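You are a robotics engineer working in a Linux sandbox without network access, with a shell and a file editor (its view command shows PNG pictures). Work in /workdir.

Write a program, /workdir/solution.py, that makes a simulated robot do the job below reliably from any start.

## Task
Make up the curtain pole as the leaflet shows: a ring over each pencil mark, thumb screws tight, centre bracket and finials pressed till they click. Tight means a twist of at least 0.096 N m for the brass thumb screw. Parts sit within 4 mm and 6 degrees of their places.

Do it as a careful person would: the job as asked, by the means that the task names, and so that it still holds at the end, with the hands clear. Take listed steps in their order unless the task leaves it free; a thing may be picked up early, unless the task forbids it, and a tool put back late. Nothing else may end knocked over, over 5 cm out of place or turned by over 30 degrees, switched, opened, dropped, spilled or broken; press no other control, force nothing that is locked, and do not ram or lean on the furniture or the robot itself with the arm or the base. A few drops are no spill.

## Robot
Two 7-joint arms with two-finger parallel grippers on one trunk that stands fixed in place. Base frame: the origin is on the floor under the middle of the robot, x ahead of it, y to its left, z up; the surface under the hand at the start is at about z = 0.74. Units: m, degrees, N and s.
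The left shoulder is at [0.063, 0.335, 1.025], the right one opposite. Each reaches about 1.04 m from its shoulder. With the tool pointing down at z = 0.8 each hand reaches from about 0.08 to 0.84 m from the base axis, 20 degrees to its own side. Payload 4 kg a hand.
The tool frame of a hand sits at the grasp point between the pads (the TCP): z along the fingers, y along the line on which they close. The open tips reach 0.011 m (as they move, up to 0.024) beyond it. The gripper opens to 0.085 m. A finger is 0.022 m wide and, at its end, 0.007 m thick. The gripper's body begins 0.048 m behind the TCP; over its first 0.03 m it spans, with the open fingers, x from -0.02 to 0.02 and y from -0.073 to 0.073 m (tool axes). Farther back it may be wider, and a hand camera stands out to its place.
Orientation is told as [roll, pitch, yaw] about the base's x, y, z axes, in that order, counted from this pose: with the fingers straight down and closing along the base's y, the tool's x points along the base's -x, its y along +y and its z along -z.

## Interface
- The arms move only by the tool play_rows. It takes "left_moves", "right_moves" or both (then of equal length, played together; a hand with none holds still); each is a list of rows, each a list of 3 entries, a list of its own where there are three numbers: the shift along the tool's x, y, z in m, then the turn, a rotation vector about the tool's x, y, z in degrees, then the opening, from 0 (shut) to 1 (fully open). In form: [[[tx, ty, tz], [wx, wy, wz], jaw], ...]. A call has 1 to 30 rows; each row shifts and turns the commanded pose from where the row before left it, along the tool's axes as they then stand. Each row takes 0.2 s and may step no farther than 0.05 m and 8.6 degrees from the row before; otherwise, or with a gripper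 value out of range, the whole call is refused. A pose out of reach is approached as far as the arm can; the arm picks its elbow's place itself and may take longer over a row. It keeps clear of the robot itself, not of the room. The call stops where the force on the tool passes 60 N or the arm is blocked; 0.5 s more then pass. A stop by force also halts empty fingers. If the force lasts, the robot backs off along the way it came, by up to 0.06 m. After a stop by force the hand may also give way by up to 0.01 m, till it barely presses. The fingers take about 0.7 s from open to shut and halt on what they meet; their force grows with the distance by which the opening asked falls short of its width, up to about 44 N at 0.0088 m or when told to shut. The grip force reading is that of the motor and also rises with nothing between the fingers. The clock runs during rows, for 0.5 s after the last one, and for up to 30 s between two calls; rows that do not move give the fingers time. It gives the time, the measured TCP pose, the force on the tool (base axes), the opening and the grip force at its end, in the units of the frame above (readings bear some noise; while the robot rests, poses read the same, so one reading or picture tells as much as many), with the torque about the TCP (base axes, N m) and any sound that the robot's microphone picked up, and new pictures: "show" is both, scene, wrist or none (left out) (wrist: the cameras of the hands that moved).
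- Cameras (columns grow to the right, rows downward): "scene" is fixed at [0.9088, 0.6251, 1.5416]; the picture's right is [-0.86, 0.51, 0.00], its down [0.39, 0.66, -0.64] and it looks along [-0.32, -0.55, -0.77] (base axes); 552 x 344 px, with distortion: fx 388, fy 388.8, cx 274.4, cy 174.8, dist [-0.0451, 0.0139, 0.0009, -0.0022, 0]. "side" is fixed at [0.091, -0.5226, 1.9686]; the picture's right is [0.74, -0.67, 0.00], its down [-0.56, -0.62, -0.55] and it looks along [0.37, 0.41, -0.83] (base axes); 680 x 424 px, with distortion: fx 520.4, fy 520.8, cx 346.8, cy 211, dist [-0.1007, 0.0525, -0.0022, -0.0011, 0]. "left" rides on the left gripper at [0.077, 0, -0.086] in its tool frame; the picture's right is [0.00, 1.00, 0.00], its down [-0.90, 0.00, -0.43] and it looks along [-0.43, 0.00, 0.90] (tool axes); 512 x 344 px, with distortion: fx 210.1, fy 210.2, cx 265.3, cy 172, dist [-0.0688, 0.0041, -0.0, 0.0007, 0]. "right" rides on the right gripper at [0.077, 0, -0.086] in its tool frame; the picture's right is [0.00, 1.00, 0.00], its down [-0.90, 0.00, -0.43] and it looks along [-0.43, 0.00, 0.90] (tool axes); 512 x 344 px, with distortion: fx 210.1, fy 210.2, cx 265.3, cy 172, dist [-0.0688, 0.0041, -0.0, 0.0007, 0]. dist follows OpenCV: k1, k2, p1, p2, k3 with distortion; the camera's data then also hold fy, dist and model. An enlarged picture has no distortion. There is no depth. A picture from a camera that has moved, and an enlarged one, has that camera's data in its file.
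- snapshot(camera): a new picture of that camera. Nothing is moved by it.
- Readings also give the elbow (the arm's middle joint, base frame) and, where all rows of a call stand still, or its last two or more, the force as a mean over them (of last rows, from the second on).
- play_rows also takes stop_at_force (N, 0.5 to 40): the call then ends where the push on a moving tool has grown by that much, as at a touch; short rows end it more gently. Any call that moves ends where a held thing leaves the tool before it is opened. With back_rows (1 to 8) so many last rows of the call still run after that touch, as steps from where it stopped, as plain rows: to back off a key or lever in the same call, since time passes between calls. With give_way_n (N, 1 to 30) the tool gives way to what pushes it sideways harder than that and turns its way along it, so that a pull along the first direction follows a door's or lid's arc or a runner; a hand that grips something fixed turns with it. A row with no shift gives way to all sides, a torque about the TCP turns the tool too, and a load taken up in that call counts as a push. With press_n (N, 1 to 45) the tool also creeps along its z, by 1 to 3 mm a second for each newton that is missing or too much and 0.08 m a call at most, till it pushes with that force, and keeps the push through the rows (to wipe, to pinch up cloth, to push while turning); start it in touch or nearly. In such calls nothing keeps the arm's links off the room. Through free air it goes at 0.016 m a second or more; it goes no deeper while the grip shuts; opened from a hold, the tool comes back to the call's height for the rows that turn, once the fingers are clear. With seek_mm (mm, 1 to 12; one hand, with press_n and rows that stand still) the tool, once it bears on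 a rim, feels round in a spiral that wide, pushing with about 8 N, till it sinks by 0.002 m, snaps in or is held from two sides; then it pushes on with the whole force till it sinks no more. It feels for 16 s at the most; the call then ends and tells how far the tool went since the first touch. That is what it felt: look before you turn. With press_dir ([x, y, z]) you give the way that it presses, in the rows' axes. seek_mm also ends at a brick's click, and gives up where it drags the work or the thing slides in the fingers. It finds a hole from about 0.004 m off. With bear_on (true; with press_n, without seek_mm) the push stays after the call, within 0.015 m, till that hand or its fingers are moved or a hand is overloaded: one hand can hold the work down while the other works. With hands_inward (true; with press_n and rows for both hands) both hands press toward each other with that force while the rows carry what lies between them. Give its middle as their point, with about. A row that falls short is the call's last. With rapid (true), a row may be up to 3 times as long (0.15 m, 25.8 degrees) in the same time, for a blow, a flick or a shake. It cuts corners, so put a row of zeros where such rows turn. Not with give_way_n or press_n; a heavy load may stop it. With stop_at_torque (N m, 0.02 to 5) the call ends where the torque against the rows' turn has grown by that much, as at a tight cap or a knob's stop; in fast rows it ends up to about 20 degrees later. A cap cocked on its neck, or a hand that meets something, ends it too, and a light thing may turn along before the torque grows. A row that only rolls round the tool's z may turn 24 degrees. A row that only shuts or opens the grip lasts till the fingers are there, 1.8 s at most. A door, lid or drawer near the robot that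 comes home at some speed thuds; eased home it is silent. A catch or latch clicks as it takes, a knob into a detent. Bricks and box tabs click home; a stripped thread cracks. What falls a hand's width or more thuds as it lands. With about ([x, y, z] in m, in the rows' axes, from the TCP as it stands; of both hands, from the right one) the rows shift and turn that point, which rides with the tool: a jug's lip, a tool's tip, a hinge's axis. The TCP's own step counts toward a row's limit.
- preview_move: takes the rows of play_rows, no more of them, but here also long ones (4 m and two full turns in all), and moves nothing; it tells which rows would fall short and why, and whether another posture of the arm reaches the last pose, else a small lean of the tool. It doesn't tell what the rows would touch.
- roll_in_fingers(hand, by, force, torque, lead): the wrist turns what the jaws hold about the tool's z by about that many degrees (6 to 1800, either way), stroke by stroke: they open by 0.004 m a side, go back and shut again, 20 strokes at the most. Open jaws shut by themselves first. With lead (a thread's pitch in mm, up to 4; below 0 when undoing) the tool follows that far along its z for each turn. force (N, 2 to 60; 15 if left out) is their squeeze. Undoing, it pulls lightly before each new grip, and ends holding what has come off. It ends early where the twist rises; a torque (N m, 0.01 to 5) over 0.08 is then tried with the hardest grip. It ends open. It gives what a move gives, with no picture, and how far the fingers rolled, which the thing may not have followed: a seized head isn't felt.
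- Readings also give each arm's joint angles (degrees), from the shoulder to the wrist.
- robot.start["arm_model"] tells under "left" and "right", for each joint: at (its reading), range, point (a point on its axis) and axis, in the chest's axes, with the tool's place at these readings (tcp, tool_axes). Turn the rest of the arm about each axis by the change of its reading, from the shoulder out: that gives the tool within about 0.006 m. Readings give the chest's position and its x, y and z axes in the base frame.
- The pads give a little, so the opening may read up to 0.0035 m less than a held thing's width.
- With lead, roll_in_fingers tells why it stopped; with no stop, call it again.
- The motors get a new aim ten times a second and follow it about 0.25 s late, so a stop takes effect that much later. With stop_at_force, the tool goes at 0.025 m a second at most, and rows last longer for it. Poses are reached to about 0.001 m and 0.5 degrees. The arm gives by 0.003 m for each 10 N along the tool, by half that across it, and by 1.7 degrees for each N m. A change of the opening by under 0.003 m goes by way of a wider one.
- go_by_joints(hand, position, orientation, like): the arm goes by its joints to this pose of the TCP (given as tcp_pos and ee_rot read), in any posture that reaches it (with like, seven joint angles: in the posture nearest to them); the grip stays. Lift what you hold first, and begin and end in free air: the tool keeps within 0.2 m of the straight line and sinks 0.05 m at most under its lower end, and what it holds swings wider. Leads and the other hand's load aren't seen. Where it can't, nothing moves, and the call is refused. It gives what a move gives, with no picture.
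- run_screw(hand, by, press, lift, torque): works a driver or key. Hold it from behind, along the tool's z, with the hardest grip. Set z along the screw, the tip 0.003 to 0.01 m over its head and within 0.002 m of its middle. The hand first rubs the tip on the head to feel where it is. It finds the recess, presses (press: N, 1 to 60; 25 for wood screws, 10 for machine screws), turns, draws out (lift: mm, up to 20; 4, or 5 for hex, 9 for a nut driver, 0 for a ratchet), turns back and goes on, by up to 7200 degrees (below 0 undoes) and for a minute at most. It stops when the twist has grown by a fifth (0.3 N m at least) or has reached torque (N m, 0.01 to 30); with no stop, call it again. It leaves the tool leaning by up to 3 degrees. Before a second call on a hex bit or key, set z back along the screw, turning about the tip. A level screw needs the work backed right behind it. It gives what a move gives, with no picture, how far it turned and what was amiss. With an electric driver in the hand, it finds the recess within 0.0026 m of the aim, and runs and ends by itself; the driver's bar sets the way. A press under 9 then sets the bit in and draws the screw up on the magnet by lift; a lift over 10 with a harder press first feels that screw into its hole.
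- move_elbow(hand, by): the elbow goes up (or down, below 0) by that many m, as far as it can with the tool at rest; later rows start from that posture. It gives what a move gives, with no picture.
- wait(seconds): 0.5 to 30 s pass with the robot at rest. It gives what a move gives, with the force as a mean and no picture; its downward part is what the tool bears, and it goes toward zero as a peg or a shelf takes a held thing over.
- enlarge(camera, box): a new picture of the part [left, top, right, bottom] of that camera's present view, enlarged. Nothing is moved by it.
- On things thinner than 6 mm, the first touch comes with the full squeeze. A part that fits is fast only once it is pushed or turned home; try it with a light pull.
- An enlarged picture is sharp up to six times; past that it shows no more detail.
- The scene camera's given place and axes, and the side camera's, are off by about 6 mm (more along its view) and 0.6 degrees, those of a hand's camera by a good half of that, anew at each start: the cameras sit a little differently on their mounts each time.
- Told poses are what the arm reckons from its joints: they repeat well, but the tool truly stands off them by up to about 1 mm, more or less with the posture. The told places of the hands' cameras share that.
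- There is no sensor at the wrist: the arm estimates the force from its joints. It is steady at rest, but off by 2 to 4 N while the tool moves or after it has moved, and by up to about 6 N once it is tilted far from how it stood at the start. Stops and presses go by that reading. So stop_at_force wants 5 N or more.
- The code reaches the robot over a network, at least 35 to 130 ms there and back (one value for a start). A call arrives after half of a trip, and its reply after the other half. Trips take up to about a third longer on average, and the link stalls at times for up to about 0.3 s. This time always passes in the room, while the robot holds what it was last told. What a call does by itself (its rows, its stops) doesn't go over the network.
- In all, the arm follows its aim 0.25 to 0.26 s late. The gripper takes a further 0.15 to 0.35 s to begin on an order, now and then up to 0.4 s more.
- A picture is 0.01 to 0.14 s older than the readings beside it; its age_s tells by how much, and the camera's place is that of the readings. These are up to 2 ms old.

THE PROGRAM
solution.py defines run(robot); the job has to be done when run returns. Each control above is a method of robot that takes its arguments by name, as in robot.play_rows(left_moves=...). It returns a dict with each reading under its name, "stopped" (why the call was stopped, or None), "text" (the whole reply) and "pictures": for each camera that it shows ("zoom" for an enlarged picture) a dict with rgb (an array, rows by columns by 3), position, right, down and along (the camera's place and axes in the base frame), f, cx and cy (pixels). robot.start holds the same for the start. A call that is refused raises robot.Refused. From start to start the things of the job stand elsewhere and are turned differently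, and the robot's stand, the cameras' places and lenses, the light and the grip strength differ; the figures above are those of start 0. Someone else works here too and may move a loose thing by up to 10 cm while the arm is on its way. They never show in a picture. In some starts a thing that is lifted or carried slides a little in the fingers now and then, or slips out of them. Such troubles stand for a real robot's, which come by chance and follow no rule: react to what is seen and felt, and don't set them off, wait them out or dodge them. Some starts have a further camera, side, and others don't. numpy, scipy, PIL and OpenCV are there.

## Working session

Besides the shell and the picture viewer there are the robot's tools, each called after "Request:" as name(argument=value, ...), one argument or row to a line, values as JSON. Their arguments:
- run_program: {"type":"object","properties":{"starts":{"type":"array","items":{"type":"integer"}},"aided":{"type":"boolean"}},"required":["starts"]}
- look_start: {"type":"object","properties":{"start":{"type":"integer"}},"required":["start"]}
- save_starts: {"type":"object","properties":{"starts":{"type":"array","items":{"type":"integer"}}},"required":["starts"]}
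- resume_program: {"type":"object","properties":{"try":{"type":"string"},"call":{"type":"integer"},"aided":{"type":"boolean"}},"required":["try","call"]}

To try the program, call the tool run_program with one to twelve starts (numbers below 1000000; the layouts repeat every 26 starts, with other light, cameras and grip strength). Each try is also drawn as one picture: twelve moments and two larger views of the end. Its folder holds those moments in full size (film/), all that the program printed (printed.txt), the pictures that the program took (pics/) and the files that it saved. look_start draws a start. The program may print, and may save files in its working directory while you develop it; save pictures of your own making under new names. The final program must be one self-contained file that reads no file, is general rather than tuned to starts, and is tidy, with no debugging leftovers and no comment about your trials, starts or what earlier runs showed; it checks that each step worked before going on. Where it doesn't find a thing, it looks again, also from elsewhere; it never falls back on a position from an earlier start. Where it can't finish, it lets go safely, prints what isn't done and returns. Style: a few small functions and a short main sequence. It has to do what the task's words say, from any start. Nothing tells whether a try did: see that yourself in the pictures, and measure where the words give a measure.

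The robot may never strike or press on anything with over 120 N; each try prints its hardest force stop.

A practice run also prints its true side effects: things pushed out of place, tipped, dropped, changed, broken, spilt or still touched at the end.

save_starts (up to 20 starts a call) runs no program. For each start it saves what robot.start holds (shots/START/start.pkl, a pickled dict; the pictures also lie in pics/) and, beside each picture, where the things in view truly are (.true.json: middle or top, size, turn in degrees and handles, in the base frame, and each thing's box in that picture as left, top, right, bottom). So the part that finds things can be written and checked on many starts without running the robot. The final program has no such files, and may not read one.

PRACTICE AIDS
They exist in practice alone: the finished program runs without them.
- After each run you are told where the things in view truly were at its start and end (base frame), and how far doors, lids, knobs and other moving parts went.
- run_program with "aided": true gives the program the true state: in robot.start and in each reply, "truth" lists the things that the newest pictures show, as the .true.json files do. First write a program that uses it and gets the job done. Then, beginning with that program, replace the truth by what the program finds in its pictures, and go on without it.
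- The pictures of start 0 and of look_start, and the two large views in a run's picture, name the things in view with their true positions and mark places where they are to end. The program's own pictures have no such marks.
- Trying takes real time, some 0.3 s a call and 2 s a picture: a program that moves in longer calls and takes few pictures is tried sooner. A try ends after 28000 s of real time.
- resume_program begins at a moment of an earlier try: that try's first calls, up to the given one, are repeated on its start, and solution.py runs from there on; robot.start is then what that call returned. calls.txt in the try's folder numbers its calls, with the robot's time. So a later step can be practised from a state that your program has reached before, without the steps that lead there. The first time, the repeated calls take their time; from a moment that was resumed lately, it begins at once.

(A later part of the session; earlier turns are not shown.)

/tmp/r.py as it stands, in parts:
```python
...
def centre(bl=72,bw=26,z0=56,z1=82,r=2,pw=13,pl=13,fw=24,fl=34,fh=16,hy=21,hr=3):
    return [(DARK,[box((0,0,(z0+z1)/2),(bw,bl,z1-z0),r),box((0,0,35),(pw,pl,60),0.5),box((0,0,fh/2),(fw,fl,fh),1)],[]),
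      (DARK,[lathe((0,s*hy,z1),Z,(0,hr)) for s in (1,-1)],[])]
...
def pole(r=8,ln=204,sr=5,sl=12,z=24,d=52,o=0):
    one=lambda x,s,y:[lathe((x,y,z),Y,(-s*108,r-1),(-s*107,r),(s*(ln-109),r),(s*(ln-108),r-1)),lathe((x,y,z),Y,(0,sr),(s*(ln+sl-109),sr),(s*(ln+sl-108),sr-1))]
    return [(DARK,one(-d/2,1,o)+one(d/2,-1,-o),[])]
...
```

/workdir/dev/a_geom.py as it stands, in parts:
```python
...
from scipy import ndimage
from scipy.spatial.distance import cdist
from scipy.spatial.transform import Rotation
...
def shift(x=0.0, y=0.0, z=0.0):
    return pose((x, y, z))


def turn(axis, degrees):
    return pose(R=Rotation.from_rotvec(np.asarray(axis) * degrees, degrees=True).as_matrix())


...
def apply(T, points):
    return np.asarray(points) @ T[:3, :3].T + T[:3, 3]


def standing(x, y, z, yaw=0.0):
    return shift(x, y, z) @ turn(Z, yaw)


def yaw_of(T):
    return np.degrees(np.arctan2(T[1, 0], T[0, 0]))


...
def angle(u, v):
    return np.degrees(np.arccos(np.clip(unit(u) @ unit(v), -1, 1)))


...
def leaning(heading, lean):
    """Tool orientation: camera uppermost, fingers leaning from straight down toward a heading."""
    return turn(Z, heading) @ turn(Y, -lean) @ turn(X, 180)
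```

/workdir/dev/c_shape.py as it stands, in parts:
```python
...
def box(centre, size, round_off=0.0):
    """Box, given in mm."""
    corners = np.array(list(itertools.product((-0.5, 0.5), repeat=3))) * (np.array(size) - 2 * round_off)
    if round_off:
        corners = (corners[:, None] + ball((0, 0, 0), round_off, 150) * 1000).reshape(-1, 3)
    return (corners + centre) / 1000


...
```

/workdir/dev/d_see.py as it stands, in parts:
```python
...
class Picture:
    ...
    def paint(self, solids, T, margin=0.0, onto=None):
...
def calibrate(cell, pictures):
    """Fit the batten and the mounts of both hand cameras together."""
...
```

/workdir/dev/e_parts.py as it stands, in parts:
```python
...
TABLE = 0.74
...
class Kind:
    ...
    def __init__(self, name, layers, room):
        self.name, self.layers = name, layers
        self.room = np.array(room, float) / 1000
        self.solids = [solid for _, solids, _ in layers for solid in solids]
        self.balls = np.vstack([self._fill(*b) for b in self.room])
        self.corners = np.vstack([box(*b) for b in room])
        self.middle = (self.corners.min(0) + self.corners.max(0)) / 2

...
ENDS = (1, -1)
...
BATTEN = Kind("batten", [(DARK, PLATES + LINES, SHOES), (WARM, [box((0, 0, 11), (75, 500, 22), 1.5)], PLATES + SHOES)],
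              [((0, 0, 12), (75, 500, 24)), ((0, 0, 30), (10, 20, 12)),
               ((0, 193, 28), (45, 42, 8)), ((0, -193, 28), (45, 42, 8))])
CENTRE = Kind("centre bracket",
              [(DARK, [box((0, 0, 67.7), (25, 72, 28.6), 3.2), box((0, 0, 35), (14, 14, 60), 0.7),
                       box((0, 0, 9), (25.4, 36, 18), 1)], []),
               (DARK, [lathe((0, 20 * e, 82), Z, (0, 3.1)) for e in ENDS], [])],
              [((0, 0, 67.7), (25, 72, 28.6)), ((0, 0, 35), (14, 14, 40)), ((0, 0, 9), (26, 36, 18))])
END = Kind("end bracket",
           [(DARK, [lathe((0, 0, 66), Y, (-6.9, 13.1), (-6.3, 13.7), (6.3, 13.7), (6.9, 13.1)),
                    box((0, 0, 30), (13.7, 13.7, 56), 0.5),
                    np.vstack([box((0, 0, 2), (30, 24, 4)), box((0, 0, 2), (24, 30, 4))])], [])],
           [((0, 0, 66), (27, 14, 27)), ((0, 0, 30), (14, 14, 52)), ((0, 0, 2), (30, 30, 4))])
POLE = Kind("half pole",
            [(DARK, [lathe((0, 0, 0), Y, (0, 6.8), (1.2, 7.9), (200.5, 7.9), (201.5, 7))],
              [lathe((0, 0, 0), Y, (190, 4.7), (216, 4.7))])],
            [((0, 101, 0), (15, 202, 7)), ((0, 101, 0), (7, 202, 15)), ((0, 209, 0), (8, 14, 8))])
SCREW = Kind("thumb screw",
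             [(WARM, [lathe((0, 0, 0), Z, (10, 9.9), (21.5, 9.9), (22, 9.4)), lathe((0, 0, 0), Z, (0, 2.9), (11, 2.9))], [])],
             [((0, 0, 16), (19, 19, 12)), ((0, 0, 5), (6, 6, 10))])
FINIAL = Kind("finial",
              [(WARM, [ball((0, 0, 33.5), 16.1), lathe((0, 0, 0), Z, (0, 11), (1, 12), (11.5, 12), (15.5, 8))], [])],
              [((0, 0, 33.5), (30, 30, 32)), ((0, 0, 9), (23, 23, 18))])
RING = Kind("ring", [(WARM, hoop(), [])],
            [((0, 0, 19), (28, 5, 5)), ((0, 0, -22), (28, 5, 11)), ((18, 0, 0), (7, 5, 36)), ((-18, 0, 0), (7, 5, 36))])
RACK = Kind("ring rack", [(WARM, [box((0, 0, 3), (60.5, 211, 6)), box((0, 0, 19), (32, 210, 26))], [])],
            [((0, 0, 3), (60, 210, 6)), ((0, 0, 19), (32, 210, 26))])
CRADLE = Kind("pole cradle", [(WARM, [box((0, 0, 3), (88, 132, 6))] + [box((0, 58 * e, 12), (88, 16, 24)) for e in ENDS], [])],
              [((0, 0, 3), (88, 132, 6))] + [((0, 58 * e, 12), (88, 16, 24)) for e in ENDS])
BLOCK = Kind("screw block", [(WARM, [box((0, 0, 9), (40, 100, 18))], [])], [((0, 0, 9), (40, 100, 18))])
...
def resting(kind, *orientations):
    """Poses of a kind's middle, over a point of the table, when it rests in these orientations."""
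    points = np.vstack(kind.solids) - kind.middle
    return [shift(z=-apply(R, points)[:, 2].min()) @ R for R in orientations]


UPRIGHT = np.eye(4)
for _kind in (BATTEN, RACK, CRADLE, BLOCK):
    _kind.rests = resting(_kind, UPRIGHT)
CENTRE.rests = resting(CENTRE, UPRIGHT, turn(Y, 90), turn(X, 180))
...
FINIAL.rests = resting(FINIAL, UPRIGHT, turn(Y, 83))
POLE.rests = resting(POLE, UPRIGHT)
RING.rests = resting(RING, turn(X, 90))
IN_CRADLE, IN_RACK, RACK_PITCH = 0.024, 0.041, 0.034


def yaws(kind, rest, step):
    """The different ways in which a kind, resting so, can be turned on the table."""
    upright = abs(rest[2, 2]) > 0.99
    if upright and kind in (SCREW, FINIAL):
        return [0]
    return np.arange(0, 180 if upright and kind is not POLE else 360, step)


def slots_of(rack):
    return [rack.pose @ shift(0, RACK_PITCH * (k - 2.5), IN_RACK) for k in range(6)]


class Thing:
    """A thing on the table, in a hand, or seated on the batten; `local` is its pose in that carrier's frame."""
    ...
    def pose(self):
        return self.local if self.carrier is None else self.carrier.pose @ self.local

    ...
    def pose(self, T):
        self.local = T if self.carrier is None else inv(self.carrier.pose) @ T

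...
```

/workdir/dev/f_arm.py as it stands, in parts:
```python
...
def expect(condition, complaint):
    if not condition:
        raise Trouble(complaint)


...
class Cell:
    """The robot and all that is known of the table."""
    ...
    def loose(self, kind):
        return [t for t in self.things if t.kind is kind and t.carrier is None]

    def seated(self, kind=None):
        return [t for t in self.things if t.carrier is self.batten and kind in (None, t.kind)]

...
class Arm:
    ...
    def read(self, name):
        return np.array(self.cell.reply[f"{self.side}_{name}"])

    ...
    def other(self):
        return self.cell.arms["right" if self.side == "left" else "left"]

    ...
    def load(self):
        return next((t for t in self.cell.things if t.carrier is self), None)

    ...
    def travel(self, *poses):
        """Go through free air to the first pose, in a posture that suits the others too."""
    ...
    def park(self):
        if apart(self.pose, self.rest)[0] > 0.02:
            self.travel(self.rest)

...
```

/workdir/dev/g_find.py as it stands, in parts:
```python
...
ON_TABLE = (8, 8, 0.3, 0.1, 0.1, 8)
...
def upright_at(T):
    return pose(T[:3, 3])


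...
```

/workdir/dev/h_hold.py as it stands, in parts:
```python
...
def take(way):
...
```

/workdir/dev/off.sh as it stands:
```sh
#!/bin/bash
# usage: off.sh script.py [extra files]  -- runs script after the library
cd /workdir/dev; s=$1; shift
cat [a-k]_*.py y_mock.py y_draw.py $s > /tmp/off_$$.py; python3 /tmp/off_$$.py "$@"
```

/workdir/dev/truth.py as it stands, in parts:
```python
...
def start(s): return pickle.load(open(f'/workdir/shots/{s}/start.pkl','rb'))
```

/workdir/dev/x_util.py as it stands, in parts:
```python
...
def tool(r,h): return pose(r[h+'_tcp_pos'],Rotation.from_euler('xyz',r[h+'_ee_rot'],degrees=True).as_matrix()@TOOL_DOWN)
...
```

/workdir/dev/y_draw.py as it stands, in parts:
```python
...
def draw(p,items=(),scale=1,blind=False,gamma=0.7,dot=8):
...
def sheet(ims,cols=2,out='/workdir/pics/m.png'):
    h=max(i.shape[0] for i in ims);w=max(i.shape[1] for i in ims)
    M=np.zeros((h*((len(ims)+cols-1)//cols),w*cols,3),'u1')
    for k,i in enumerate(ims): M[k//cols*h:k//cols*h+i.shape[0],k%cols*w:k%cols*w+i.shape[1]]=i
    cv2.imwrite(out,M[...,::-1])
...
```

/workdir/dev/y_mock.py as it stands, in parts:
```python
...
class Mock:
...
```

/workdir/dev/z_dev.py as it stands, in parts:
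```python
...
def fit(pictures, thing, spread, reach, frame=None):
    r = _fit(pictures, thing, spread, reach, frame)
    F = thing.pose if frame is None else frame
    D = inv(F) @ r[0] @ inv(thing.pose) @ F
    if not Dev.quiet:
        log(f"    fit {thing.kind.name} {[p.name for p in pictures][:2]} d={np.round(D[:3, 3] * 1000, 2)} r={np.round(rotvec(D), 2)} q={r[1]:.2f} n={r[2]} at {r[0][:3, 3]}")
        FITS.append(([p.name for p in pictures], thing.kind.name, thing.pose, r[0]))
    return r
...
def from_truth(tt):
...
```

```bash
cd /workdir/dev; cat > g_survey.py <<'EOF'


# ---------------------------------------------------------------- taking stock of the table

VIEWS = {"left": (-0.02, 0.12, 0.26, 0.4), "right": (-0.1, -0.24, -0.38, -0.52)}
CELL, CORNER, CELLS = 0.003, np.array([0.2, -1.1, 0.0015]), (28, 680, 370)      # a grid over the table; z, y, x
ANYTHING, BLACK, BRASS, BARE = range(4)
STOCK = ((POLE, 2, BLACK), (RACK, 1, ANYTHING), (CRADLE, 1, ANYTHING), (BLOCK, 1, ANYTHING), (CENTRE, 1, BLACK),
         (END, 2, BLACK), (FINIAL, 2, BRASS), (RING, 6, BRASS), (SCREW, 2, BRASS))


def ramp(values, low, high):
    return np.clip((values - low) / (high - low), 0, 1)


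def materials(picture):
    """How far each pixel shows anything, black metal, brass or the bare table, judged against the table's colour."""
    level = np.log(cv2.GaussianBlur(picture.rgb, (0, 0), 0.7) + 4)
    table = np.median(level[level[..., 2] >= np.quantile(level[..., 2], 0.75)], axis=0)
    red, green, blue = np.moveaxis(level - table, -1, 0).astype(np.float32)
    black = ramp(-green, 0.55, 0.95) * ramp(red - blue, 0.45, 0.25)
    return np.array([np.maximum(black, ramp(red - blue, 0.1, 0.25)), black, ramp(green - (red + blue) / 2, 0.06, 0.16),
                     ramp(green, -0.5, -0.3) * ramp(np.abs(red - blue), 0.16, 0.08)])


@functools.lru_cache(None)
def points_within(kind):
    """Some points spread through a kind's body, about its middle."""
    points = np.random.default_rng(0).uniform(kind.corners.min(0), kind.corners.max(0), (3000, 3))
    faces = [ConvexHull(solid).equations for solid in kind.solids]
    return points[np.any([(points @ f[:, :3].T + f[:, 3]).max(1) < -0.0007 for f in faces], axis=0)][:120] - kind.middle


class Overview:
    """Pictures of the table from above. What has been found in them is struck out, so that it is found only once."""

    def __init__(self, pictures):
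        self.pictures = pictures
        self.shows = [materials(p) for p in pictures]
        self.open = [np.float32(1 - p.blind) for p in pictures]
        bare = np.max([self.level(p, shows[BARE], 0) for p, shows in zip(pictures, self.shows)], axis=0)
        bare = cv2.morphologyEx(np.uint8(bare > 0.5), cv2.MORPH_OPEN, np.ones((3, 3), np.uint8))
        rim = max(cv2.findContours(bare, cv2.RETR_EXTERNAL, cv2.CHAIN_APPROX_SIMPLE)[0], key=cv2.contourArea)
        self.top = cv2.fillConvexPoly(np.zeros_like(bare), cv2.convexHull(rim), 1) > 0
        self.table = np.float32(CORNER[:2] + CELL * cv2.convexHull(rim)[:, 0])

    @staticmethod
    def level(picture, image, layer):
        """An image as it would lie on one layer of the grid."""
        M = picture.view @ pose(CORNER + (0, 0, TABLE + CELL * layer))
        lens = [[picture.f, 0, picture.centre[0]], [0, picture.f, picture.centre[1]], [0, 0, 1]]
        return cv2.warpPerspective(image, lens @ (M[:3, [0, 1, 3]] * (CELL, CELL, 1)), CELLS[:0:-1],
                                   flags=cv2.INTER_LINEAR | cv2.WARP_INVERSE_MAP)

    def strike(self, thing):
        for picture, weight in zip(self.pictures, self.open):
            weight[picture.paint(thing.kind.body, thing.pose, 0.0015) > 0] = 0

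    def carve(self, material):
        """For each cell of the grid, the share of the pictures that show this material there."""
        images = [np.dstack([shows[material] * weight, weight]) for shows, weight in zip(self.shows, self.open)]
        sums = np.array([sum(self.level(p, image, k) for p, image in zip(self.pictures, images)) for k in range(CELLS[0])])
        return sums[..., 0] / (sums[..., 1] + 0.3) * self.top

    def likeness(self, thing, material):
        """How much more of the material lies within the thing's outline than just around it."""
        sums = np.full((2, 2), 1e-3) * (0, 1)
        for picture, shows, weight in zip(self.pictures, self.shows, self.open):
            mask = picture.paint(thing.kind.solids, thing.pose)
            for k, region in enumerate((mask, cv2.dilate(mask, np.ones((7, 7), np.uint8)) - mask)):
                sums[k] += np.sum((shows[material] * weight)[region > 0]), np.sum(weight[region > 0])
        return sums[0, 0] / (sums[0, 1] + 20) - sums[1, 0] / sums[1, 1]

    def guesses(self, kind, material, count):
        """For each way of resting, the poses in which a thing of this kind lies best within the material."""
        filled = self.carve(material)
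        rows, columns = np.nonzero(ndimage.maximum_filter(filled[:12].max(0), 15 if kind is RING else 3) > 0.5)
        within = points_within(kind)
        for rest in kind.rests * (len(rows) > 0):
            found = []
            for yaw in yaws(kind, rest, np.clip(0.5 / np.ptp(within, axis=0).max(), 2, 15)):
                x, y, z = np.round((apply(turn(Z, yaw) @ rest, within) - CORNER * Z) / CELL).astype(int).T
                steps = (np.clip(z, 0, CELLS[0] - 1) * CELLS[1] + y) * CELLS[2] + x
                starts = rows * CELLS[2] + columns
                best = np.argsort(filled.take(starts[:, None] + steps[:12], mode="clip").sum(1))[-400:]
                shares = filled.take(starts[best, None] + steps, mode="clip").mean(1)
                found += [(shares[k], *(CORNER[:2] + CELL * np.array([columns[best[k]], rows[best[k]]])), yaw)
                          for k in np.argsort(shares)[-count:]]
            yield [standing(x, y, TABLE, yaw) @ rest @ pose(-kind.middle) for _, x, y, yaw in sorted(found)[-count:]]

    def refined(self, kind, material, T):
        """A thing near this pose, fitted to the nearest pictures, and its likeness."""
        thing = Thing(kind, T)
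        frame = upright_at(T @ pose(kind.middle))
        near = sorted(self.pictures, key=lambda p: abs(p.tool[1, 3] - frame[1, 3]))[:5 if kind is BATTEN else 3]
        choices = [thing, Thing(kind, fit(near, thing, ON_TABLE, 0.007 if kind is BATTEN else 0.004, frame)[0])]
        return max([(self.likeness(t, material) + 0.03 * k, t) for k, t in enumerate(choices)], key=lambda pair: pair[0])

    def find(self, kind, material):
        """The thing of this kind that shows best, if any."""
        poses = [max(guesses, key=lambda T: self.likeness(Thing(kind, T), material))
                 for guesses in self.guesses(kind, material, 12)]
        ranked = [self.refined(kind, material, T) for T in poses]
        log('   ', kind.name, [(round(float(s), 2), np.round(t.pose[:2, 3], 2).tolist()) for s, t in ranked])
        likeness, thing = max(ranked, key=lambda pair: pair[0], default=(0, None))
        return thing if likeness > 0.3 else None

    def rings_in(self, rack):
        rings = [self.refined(RING, BRASS, T) for T in slots_of(rack)]
        log('    slots', [round(float(s), 2) for s, _ in rings])
        return [ring for likeness, ring in rings if likeness > 0.15]

    def right_way_round(self, pole):
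        """Turn a half pole's model so that its spigot is at the end where something sticks out."""
        poses = [pole.pose, pole.pose @ shift(y=0.2015) @ turn(Z, 180)]
        marks = []
        for T in poses:
            spigot = [p.paint([box((0, 210, 0), (12, 9, 4))], T) * weight > 0 for p, weight in zip(self.pictures, self.open)]
            marks.append(np.concatenate([[0]] + [np.abs(cv2.Laplacian(np.log(cv2.GaussianBlur(p.rgb[..., 1], (0, 0), 1) + 10), -1))[mask]
                                                 for p, mask in zip(self.pictures, spigot)]).mean())
        log('    spigot', np.round(marks, 3))
        pole.pose = poses[np.argmax(marks)]


def overview_pictures(cell):
    pictures = []
    for arm in cell.arms.values():
        arm.other.park()
        for y in VIEWS[arm.side]:
            arm.travel(shift(0.6, y, 1.03) @ leaning(0, 25))
            pictures.append(arm.picture((92, 4, 440, 238)))
    return pictures


def take_stock(cell, pictures):
    """Find the batten and all loose things anew; what is seated on the batten or held in a hand is kept."""
    view = Overview(pictures)
    batten = view.find(BATTEN, ANYTHING)
    expect(batten, "the batten is not to be seen")
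    cell.table = view.table
    (cell.front, cell.right), cell.left = view.table.min(0), view.table[:, 1].max()
    cell.batten = cell.batten or batten
    cell.batten.pose = batten.pose @ turn(Z, 180 * (batten.pose[0, 0] < 0))
    cell.things = [cell.batten] + [t for t in cell.things if t.carrier]
    for thing in [cell.batten] + cell.seated():
        view.strike(thing)
    for kind, count, material in STOCK:
        found = [ring for rack in cell.loose(RACK) for ring in view.rings_in(rack)] if kind is RING else []
        while sum(t.kind is kind for t in cell.things) < count:
            thing = found.pop() if found else view.find(kind, material)
            if not thing:
                break
            if kind is POLE:
                view.right_way_round(thing)
            cell.things.append(thing)
            if kind is not RACK:
                view.strike(thing)
EOF
python3 - <<'EOF'
s=open('a_geom.py').read().replace("from scipy.spatial.distance","from scipy.spatial import ConvexHull\nfrom scipy.spatial.distance"); open('a_geom.py','w').write(s)
s=open('e_parts.py').read()
s=s.replace("""        self.balls = np.vstack(""","""        self.body = self.solids + [solid for _, _, hiders in layers for solid in hiders]
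        self.balls = np.vstack(""")
s=s.replace("POLE.rests = resting(POLE, UPRIGHT)\n","POLE.rests = resting(POLE, UPRIGHT) + [shift(z=IN_CRADLE)]\n").replace("IN_CRADLE, IN_RACK, RACK_PITCH = 0.024, 0.041, 0.034\n","").replace("UPRIGHT = np.eye(4)\n","UPRIGHT = np.eye(4)\nIN_CRADLE, IN_RACK, RACK_PITCH = 0.024, 0.041, 0.034\n")
open('e_parts.py','w').write(s)
s=open('g_survey.py').read()
s=s.replace("""        found = [ring for rack in cell.loose(RACK) for ring in view.rings_in(rack)] if kind is RING else []
""","""        found = []
        for rack in cell.loose(RACK) * (kind is RING):
            found = view.rings_in(rack)
            view.strike(rack)
""")
open('g_survey.py','w').write(s)
EOF
cat > y_survey.txt <<'EOF'
import glob,os,re
V=int(os.environ.get('V',0))
log=(lambda *a:print(*a)) if V else (lambda *a:None)
def survey_offline(run):
    n=int(re.findall(r'start(\d+)',run)[0]); c=Cell(Mock(n%26)); ps=[]
    for f in sorted(glob.glob(f'/workdir/runs/{run}/p0*.pkl'))[:8]:
        p=load(f); p.arm=c.arms[p.d['side']]; ps.append(p)
    t0=time.time(); take_stock(c,ps); dt=time.time()-t0
    if int(os.environ.get('CAL',0)): calibrate(c,ps); take_stock(c,ps)
    out=[]
    for t in from_truth(true_things(n%26)):
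        mid=lambda a:apply(a.pose,a.kind.middle); g=min(c.loose(t.kind),key=lambda a:np.linalg.norm(mid(a)-mid(t)),default=None)
        if g is None: out.append(t.kind.name[:3]+' MISSING'); continue
        per=360 if t.kind is POLE else 180; d=np.linalg.norm(mid(g)-mid(t))*1000; a=0 if t.kind in (SCREW,FINIAL) else (yaw_of(g.pose)-yaw_of(t.pose)+per/2)%per-per/2; tilt=angle(g.pose[:3,2],t.pose[:3,2])
        if d>float(os.environ.get('D',6)) or abs(a)>4 or tilt>5: out.append(f'{t.kind.name[:4]} {d:.0f}mm {a:.0f}deg tilt{tilt:.0f}')
    print(run,f'{dt:.0f}s',len(c.things),np.round([c.front,c.right,c.left],2),out,flush=True)
    return c,ps
if __name__=='__main__':
    for r in sys.argv[1:]: c,ps=survey_offline(r)
    sheet([draw(p,[(t.kind.layers,t.pose) for t in c.things],gamma=1,dot=6) for p in ps[1:7]],3)
EOF
V=1 ./off.sh y_survey.txt 028_start112
```

```text
    batten [(0.7, [0.81, 0.01])]
    half pole [(0.56, [0.58, -0.12]), (0.6, [0.64, -0.1])]
    spigot [0.068 0.162]
    half pole [(0.56, [0.58, -0.12]), (0.56, [0.58, -0.11])]
    spigot [0.143 0.073]
    ring rack [(0.72, [0.59, 0.26])]
    pole cradle [(0.42, [0.58, 0.29])]
    screw block [(0.93, [0.7, 0.41])]Traceback (most recent call last):
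  File "/tmp/off_4952.py", line 1759, in <module>
    for r in sys.argv[1:]: c,ps=survey_offline(r)
                                ~~~~~~~~~~~~~~^^^
  File "/tmp/off_4952.py", line 1748, in survey_offline
    t0=time.time(); take_stock(c,ps); dt=time.time()-t0
                    ~~~~~~~~~~^^^^^^
  File "/tmp/off_4952.py", line 1057, in take_stock
    thing = found.pop() if found else view.find(kind, material)
                                      ~~~~~~~~~^^^^^^^^^^^^^^^^
  File "/tmp/off_4952.py", line 1006, in find
    for guesses in self.guesses(kind, material, 12)]
                   ~~~~~~~~~~~~^^^^^^^^^^^^^^^^^^^^
  File "/tmp/off_4952.py", line 982, in guesses
    within = points_within(kind)
  File "/tmp/off_4952.py", line 934, in points_within
    faces = [ConvexHull(solid).equations for solid in kind.solids]
             ~~~~~~~~~~^^^^^^^
  File "scipy/spatial/_qhull.pyx", line 2492, in scipy.spatial._qhull.ConvexHull.__init__
  File "scipy/spatial/_qhull.pyx", line 356, in scipy.spatial._qhull._Qhull.__init__
scipy.spatial._qhull.QhullError: QH6154 Qhull precision error: Initial simplex is flat (facet 1 is coplanar with the interior point)

While executing:  | qhull i Qt
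Options selected for Qhull 2020.2.r 2020/08/31:
  run-id 830526338  incidence  Qtriangulate  _pre-merge  _zero-centrum
  _max-width 0.0062  Error-roundoff 9.1e-17  _one-merge 6.4e-16
  _near-inside 3.2e-15  Visible-distance 1.8e-16  U-max-coplanar 1.8e-16
  Width-outside 3.6e-16  _wide-facet 1.1e-15  _maxoutside 7.3e-16

The input to qhull appears to be less than 3 dimensional, or a
computation has overflowed.

Qhull could not construct a clearly convex simplex from points:
- p16(v4): 1.9e-19 0.023 0.082
- p48(v3): -5.7e-19 0.017 0.082
- p0(v2): 0.0031  0.02 0.082
- p32(v1): -0.0031  0.02 0.082

The center point is coplanar with a facet, or a vertex is coplanar
with a neighboring facet.  The maximum round off error for
computing distances is 9.1e-17.  The center point, facets and distances
to the center point are as follows:

center point -1.084e-19     0.02    0.082

facet p48 p0 p32 distance=    0
facet p16 p0 p32 distance=    0
facet p16 p48 p32 distance=    0
facet p16 p48 p0 distance=    0

These points either have a maximum or minimum x-coordinate, or
they maximize the determinant for k coordinates.  Trial points
are first selected from points that maximize a coordinate.

The min and max coordinates for each dimension are:
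  0:   -0.0031    0.0031  difference= 0.0062
  1:    0.0169    0.0231  difference= 0.0062
  2:     0.082     0.082  difference=    0

If the input should be full dimensional, you have several options that
may determine an initial simplex:
  - use 'QJ'  to joggle the input and make it full dimensional
  - use 'QbB' to scale the points to the unit cube
  - use 'QR0' to randomly rotate the input for different maximum points
  - use 'Qs'  to search all points for the initial simplex
  - use 'En'  to specify a maximum roundoff error less than 9.1e-17.
  - trace execution with 'T3' to see the determinant for each point.

If the input is lower dimensional:
  - use 'QJ' to joggle the input and make it full dimensional
  - use 'Qbk:0Bk:0' to delete coordinate k from the input.  You should
    pick the coordinate with the least range.  The hull will have the
    correct topology.
  - determine the flat containing the points, rotate the points
    into a coordinate plane, and delete the other coordinates.
  - add one or more points to make the input full dimensional.
```

```bash
cd /workdir/dev; python3 - <<'EOF'
s=open('g_survey.py').read()
s=s.replace("ConvexHull(solid).equations","ConvexHull(solid, qhull_options=\"QJ\").equations")
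s=s.replace("return sums[..., 0] / (sums[..., 1] + 0.3) * self.top","return (sums[..., 0] + 0.1) / (sums[..., 1] + 0.3) * self.top")
a=s.index("    for kind, count, material in STOCK:")
s=s[:a]+'''    for kind, count, material in STOCK:
        for _ in range(count - sum(t.kind is kind for t in cell.things)):
            thing = view.find(kind, material)
            if not thing:
                break
            if kind is POLE:
                view.right_way_round(thing)
            for found in [thing] + (view.rings_in(thing) if kind is RACK else []):
                cell.things.append(found)
                view.strike(found)
'''
open('g_survey.py','w').write(s)
EOF
V=1 ./off.sh y_survey.txt 028_start112 2>&1 | tail -22;  ./off.sh y_survey.txt $(cd ../runs; ls -d 028*) 2>&1 | tail
```

```text
    batten [(0.7, [0.81, 0.01])]
    half pole [(0.56, [0.58, -0.12]), (0.6, [0.64, -0.1])]
    spigot [0.068 0.162]
    half pole [(0.56, [0.58, -0.12]), (0.56, [0.58, -0.11])]
    spigot [0.143 0.073]
    ring rack [(0.72, [0.59, 0.26])]
    slots [0.4, 0.4, 0.44, 0.46, 0.41, 0.4]
    pole cradle [(0.61, [0.61, -0.0])]
    screw block [(0.93, [0.7, 0.41])]
    centre bracket [(0.57, [0.64, -0.2]), (0.29, [0.7, -0.26]), (0.53, [0.65, -0.22])]
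    end bracket [(0.74, [0.58, -0.17]), (0.25, [0.58, -0.12]), (0.37, [0.65, -0.23])]
    end bracket [(0.67, [0.7, -0.26]), (0.31, [0.65, -0.23]), (0.37, [0.65, -0.23])]
    finial [(0.75, [0.68, -0.31]), (0.58, [0.69, -0.34])]
    finial [(0.72, [0.71, -0.04]), (0.55, [0.72, -0.08])]
    thumb screw [(0.8, [0.77, 0.32]), (0.75, [0.76, 0.34]), (0.74, [0.74, 0.34])]
    thumb screw [(0.7, [0.74, 0.34]), (0.75, [0.76, 0.34]), (0.74, [0.74, 0.34])]
028_start112 18s 19 [ 0.51 -0.6   0.6 ] ['fini 6mm 0deg tilt0', 'thum 8mm 0deg tilt0', 'thum 11mm 0deg tilt90']
028_start104 19s 19 [ 0.5  -0.55  0.65] ['end  2mm -10deg tilt0']
028_start105 19s 19 [ 0.51 -0.7   0.5 ] ['thum 1mm 0deg tilt90', 'half 16mm 0deg tilt0', 'half 17mm -0deg tilt0']
028_start107 18s 19 [ 0.56 -0.74  0.44] ['half 16mm -0deg tilt0', 'half 16mm -0deg tilt0']
028_start109 18s 19 [ 0.5  -0.65  0.54] ['cent 17mm -4deg tilt180', 'end  3mm 4deg tilt0', 'half 18mm 0deg tilt0', 'half 16mm -0deg tilt0']
028_start112 17s 19 [ 0.51 -0.6   0.6 ] ['fini 6mm 0deg tilt0', 'thum 8mm 0deg tilt0', 'thum 11mm 0deg tilt90']
028_start114 16s 19 [ 0.55 -0.7   0.49] ['batt 14mm 0deg tilt0']
028_start117 15s 19 [ 0.6 -0.7  0.5] ['thum 6mm 0deg tilt180', 'thum 7mm 0deg tilt90', 'half 17mm 0deg tilt0']
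028_start122 15s 19 [ 0.51 -0.65  0.54] ['thum 5mm 0deg tilt90', 'end  4mm 6deg tilt0']
```

```bash
cd /workdir/dev; python3 - <<'EOF'
s=open('g_survey.py').read()
s=s.replace("""STOCK = ((POLE, 2, BLACK), (RACK, 1, ANYTHING), (CRADLE, 1, ANYTHING), (BLOCK, 1, ANYTHING), (CENTRE, 1, BLACK),
         (END, 2, BLACK), (FINIAL, 2, BRASS), (RING, 6, BRASS), (SCREW, 2, BRASS))
""","""STOCK = {BATTEN: (1, ANYTHING), RACK: (1, ANYTHING), CRADLE: (1, ANYTHING), BLOCK: (1, ANYTHING), POLE: (2, BLACK),
         CENTRE: (1, BLACK), END: (2, BLACK), FINIAL: (2, BRASS), RING: (6, BRASS), SCREW: (2, BRASS)}
""")
s=s.replace("def likeness(self, thing, material):","def likeness(self, thing):").replace("np.sum((shows[material] * weight)[region > 0])","np.sum((shows[STOCK[thing.kind][1]] * weight)[region > 0])")
s=s.replace("def guesses(self, kind, material, count):","def guesses(self, kind, count):").replace("filled = self.carve(material)","filled = self.carve(STOCK[kind][1])")
a=s.index("    def refined("); b=s.index("    def right_way_round")
s=s[:a]+'''    def refined(self, kind, T):
        """A thing near this pose, fitted to the nearest pictures, and its likeness."""
        thing = Thing(kind, T)
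        frame = upright_at(T @ pose(kind.middle))
        near = sorted(self.pictures, key=lambda p: abs(p.tool[1, 3] - frame[1, 3]))[:5 if kind is BATTEN else 3]
        fitted = Thing(kind, fit(near, thing, ON_TABLE, 0.012 if kind in (BATTEN, POLE) else 0.004, frame)[0])
        return max((self.likeness(thing), thing), (self.likeness(fitted) + 0.04, fitted), key=lambda pair: pair[0])

    def find(self, kind):
        """The thing of this kind that shows best, if any. It keeps the other ways of resting that show nearly as well."""
        poses = [max(guesses, key=lambda T: self.likeness(Thing(kind, T))) for guesses in self.guesses(kind, 16)]
        ranked = sorted([self.refined(kind, T) for T in poses], key=lambda pair: -pair[0])
        log('   ', kind.name, [(round(float(s), 2), np.round(t.pose[:2, 3], 2).tolist(), round(t.pose[2, 2])) for s, t in ranked])
        return ranked[0][1] if ranked and ranked[0][0] > 0.3 else None

    def held_by(self, holder):
        """The rings that stand in the rack, or the half poles that lie in the cradle."""
        kind = RING if holder.kind is RACK else POLE
        found = [self.refined(kind, T) for T in slots_of(holder)]
        log('    slots', [round(float(s), 2) for s, _ in found])
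        return [thing for likeness, thing in found if likeness > 0.15]

'''+s[b:]
s=s.replace("view.find(BATTEN, ANYTHING)","view.find(BATTEN)")
a=s.index("    for kind, count, material in STOCK:")
s=s[:a]+'''    for kind, (count, _) in STOCK.items():
        while sum(t.kind is kind for t in cell.things) < count and (thing := view.find(kind)):
            for found in (view.held_by(thing) if kind in (RACK, CRADLE) else []) + [thing]:
                if found.kind is POLE:
                    view.right_way_round(found)
                cell.things.append(found)
                view.strike(found)
'''
open('g_survey.py','w').write(s)
s=open('e_parts.py').read()
s=s.replace(" + [shift(z=IN_CRADLE)]\n","\n").replace("""def slots_of(rack):
    return [rack.pose @ shift(0, RACK_PITCH * (k - 2.5), IN_RACK) for k in range(6)]""","""def slots_of(holder):
    \"\"\"Where rings stand in the rack, or half poles lie in the cradle.\"\"\"
    if holder.kind is RACK:
        return [holder.pose @ shift(0, RACK_PITCH * (k - 2.5), IN_RACK) for k in range(6)]
    return [holder.pose @ shift(0.026 * side, -0.101, IN_CRADLE) for side in ENDS]""")
open('e_parts.py','w').write(s)
EOF
python3 --version; export OMP_NUM_THREADS=1; (CAL=1 V=1 D=4 ./off.sh y_survey.txt 028_start10{4,5,7,9} > /tmp/a.txt 2>&1 &  CAL=1 V=1 D=4 ./off.sh y_survey.txt 028_start1{12,14,17,22} > /tmp/b.txt 2>&1; wait); cat /tmp/a.txt /tmp/b.txt | grep -E "^028|Error"; grep -h spigot /tmp/a.txt /tmp/b.txt | tr -d '\n' | sed 's/    spigot//g' | cut -c1-600; echo; grep -h -B22 "028_start109" /tmp/a.txt | grep -E "bracket|screw|finial"
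```

```text
Python 3.13.15
028_start104 19s 19 [ 0.5  -0.55  0.64] []
028_start105 18s 19 [ 0.51 -0.69  0.5 ] ['fini 4mm 0deg tilt0', 'ring 4mm -1deg tilt0', 'ring 4mm 1deg tilt0', 'ring 4mm -1deg tilt0', 'ring 4mm -2deg tilt0', 'end  4mm 0deg tilt0', 'half 5mm 0deg tilt0', 'batt 4mm 0deg tilt0', 'pole 5mm -0deg tilt0']
028_start107 18s 19 [ 0.56 -0.75  0.45] []
028_start109 17s 19 [ 0.51 -0.65  0.54] []
028_start112 19s 19 [ 0.51 -0.6   0.59] ['pole 5mm 0deg tilt0']
028_start114 18s 19 [ 0.56 -0.7   0.49] []
028_start117 18s 19 [ 0.61 -0.7   0.5 ] ['fini 4mm 0deg tilt0', 'thum 4mm 0deg tilt180', 'cent 4mm 0deg tilt0', 'end  4mm -1deg tilt0', 'batt 4mm 0deg tilt0']
028_start122 18s 19 [ 0.51 -0.65  0.54] ['thum 4mm 0deg tilt0', 'batt 4mm -0deg tilt0', 'pole 5mm -1deg tilt0']
 [0.088 0.158] [0.133 0.078] [0.073 0.161] [0.144 0.056] [0.142 0.115] [0.177 0.061] [0.067 0.183] [0.177 0.075] [0.057 0.095] [0.114 0.079] [0.054 0.103] [0.136 0.057] [0.057 0.135] [0.12 0.08] [0.07  0.126] [0.131 0.063] [0.107 0.122] [0.149 0.067] [0.07  0.157] [0.16  0.057] [0.053 0.158] [0.138 0.126] [0.063 0.181] [0.227 0.071] [0.047 0.136] [0.085 0.114] [0.054 0.139] [0.161 0.04 ] [0.105 0.1  ] [0.137 0.08 ] [0.076 0.141] [0.147 0.063]

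    centre bracket [(0.6, [0.59, -0.43], 1), (0.5, [0.59, -0.43], -1), (0.37, [0.53, -0.46], 0)]
    end bracket [(0.7, [0.77, -0.39], 1), (0.34, [0.58, -0.35], 0), (0.3, [0.58, -0.34], 0)]
    end bracket [(0.64, [0.59, -0.3], 1), (0.34, [0.58, -0.35], 0), (0.3, [0.58, -0.34], 0)]
    finial [(0.77, [0.63, -0.23], 1), (0.61, [0.69, -0.44], 0)]
    finial [(0.8, [0.68, -0.41], 1), (0.61, [0.69, -0.44], 0)]
    thumb screw [(0.73, [0.78, 0.24], 1), (0.62, [0.79, 0.25], 0), (0.57, [0.78, 0.25], -1)]
    thumb screw [(0.6, [0.66, 0.24], 1), (0.56, [0.64, 0.22], 0), (0.55, [0.66, 0.24], -1)]
    screw block [(0.98, [0.67, 0.33], 1)]
    centre bracket [(0.63, [0.59, -0.43], 1), (0.51, [0.6, -0.44], -1), (0.38, [0.53, -0.46], 0)]
    end bracket [(0.75, [0.59, -0.29], 1), (0.35, [0.59, -0.35], 0), (0.29, [0.58, -0.34], 0)]
    end bracket [(0.84, [0.78, -0.39], 1), (0.42, [0.81, -0.45], 0), (0.3, [0.81, -0.44], 0)]
    finial [(0.83, [0.63, -0.23], 1), (0.57, [0.69, -0.44], 0)]
    finial [(0.83, [0.69, -0.41], 1), (0.57, [0.69, -0.44], 0)]
    thumb screw [(0.79, [0.78, 0.25], 1), (0.71, [0.78, 0.23], 0), (0.66, [0.78, 0.25], -1)]
    thumb screw [(0.72, [0.66, 0.24], 1), (0.66, [0.66, 0.22], 0), (0.63, [0.66, 0.24], -1)]
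```

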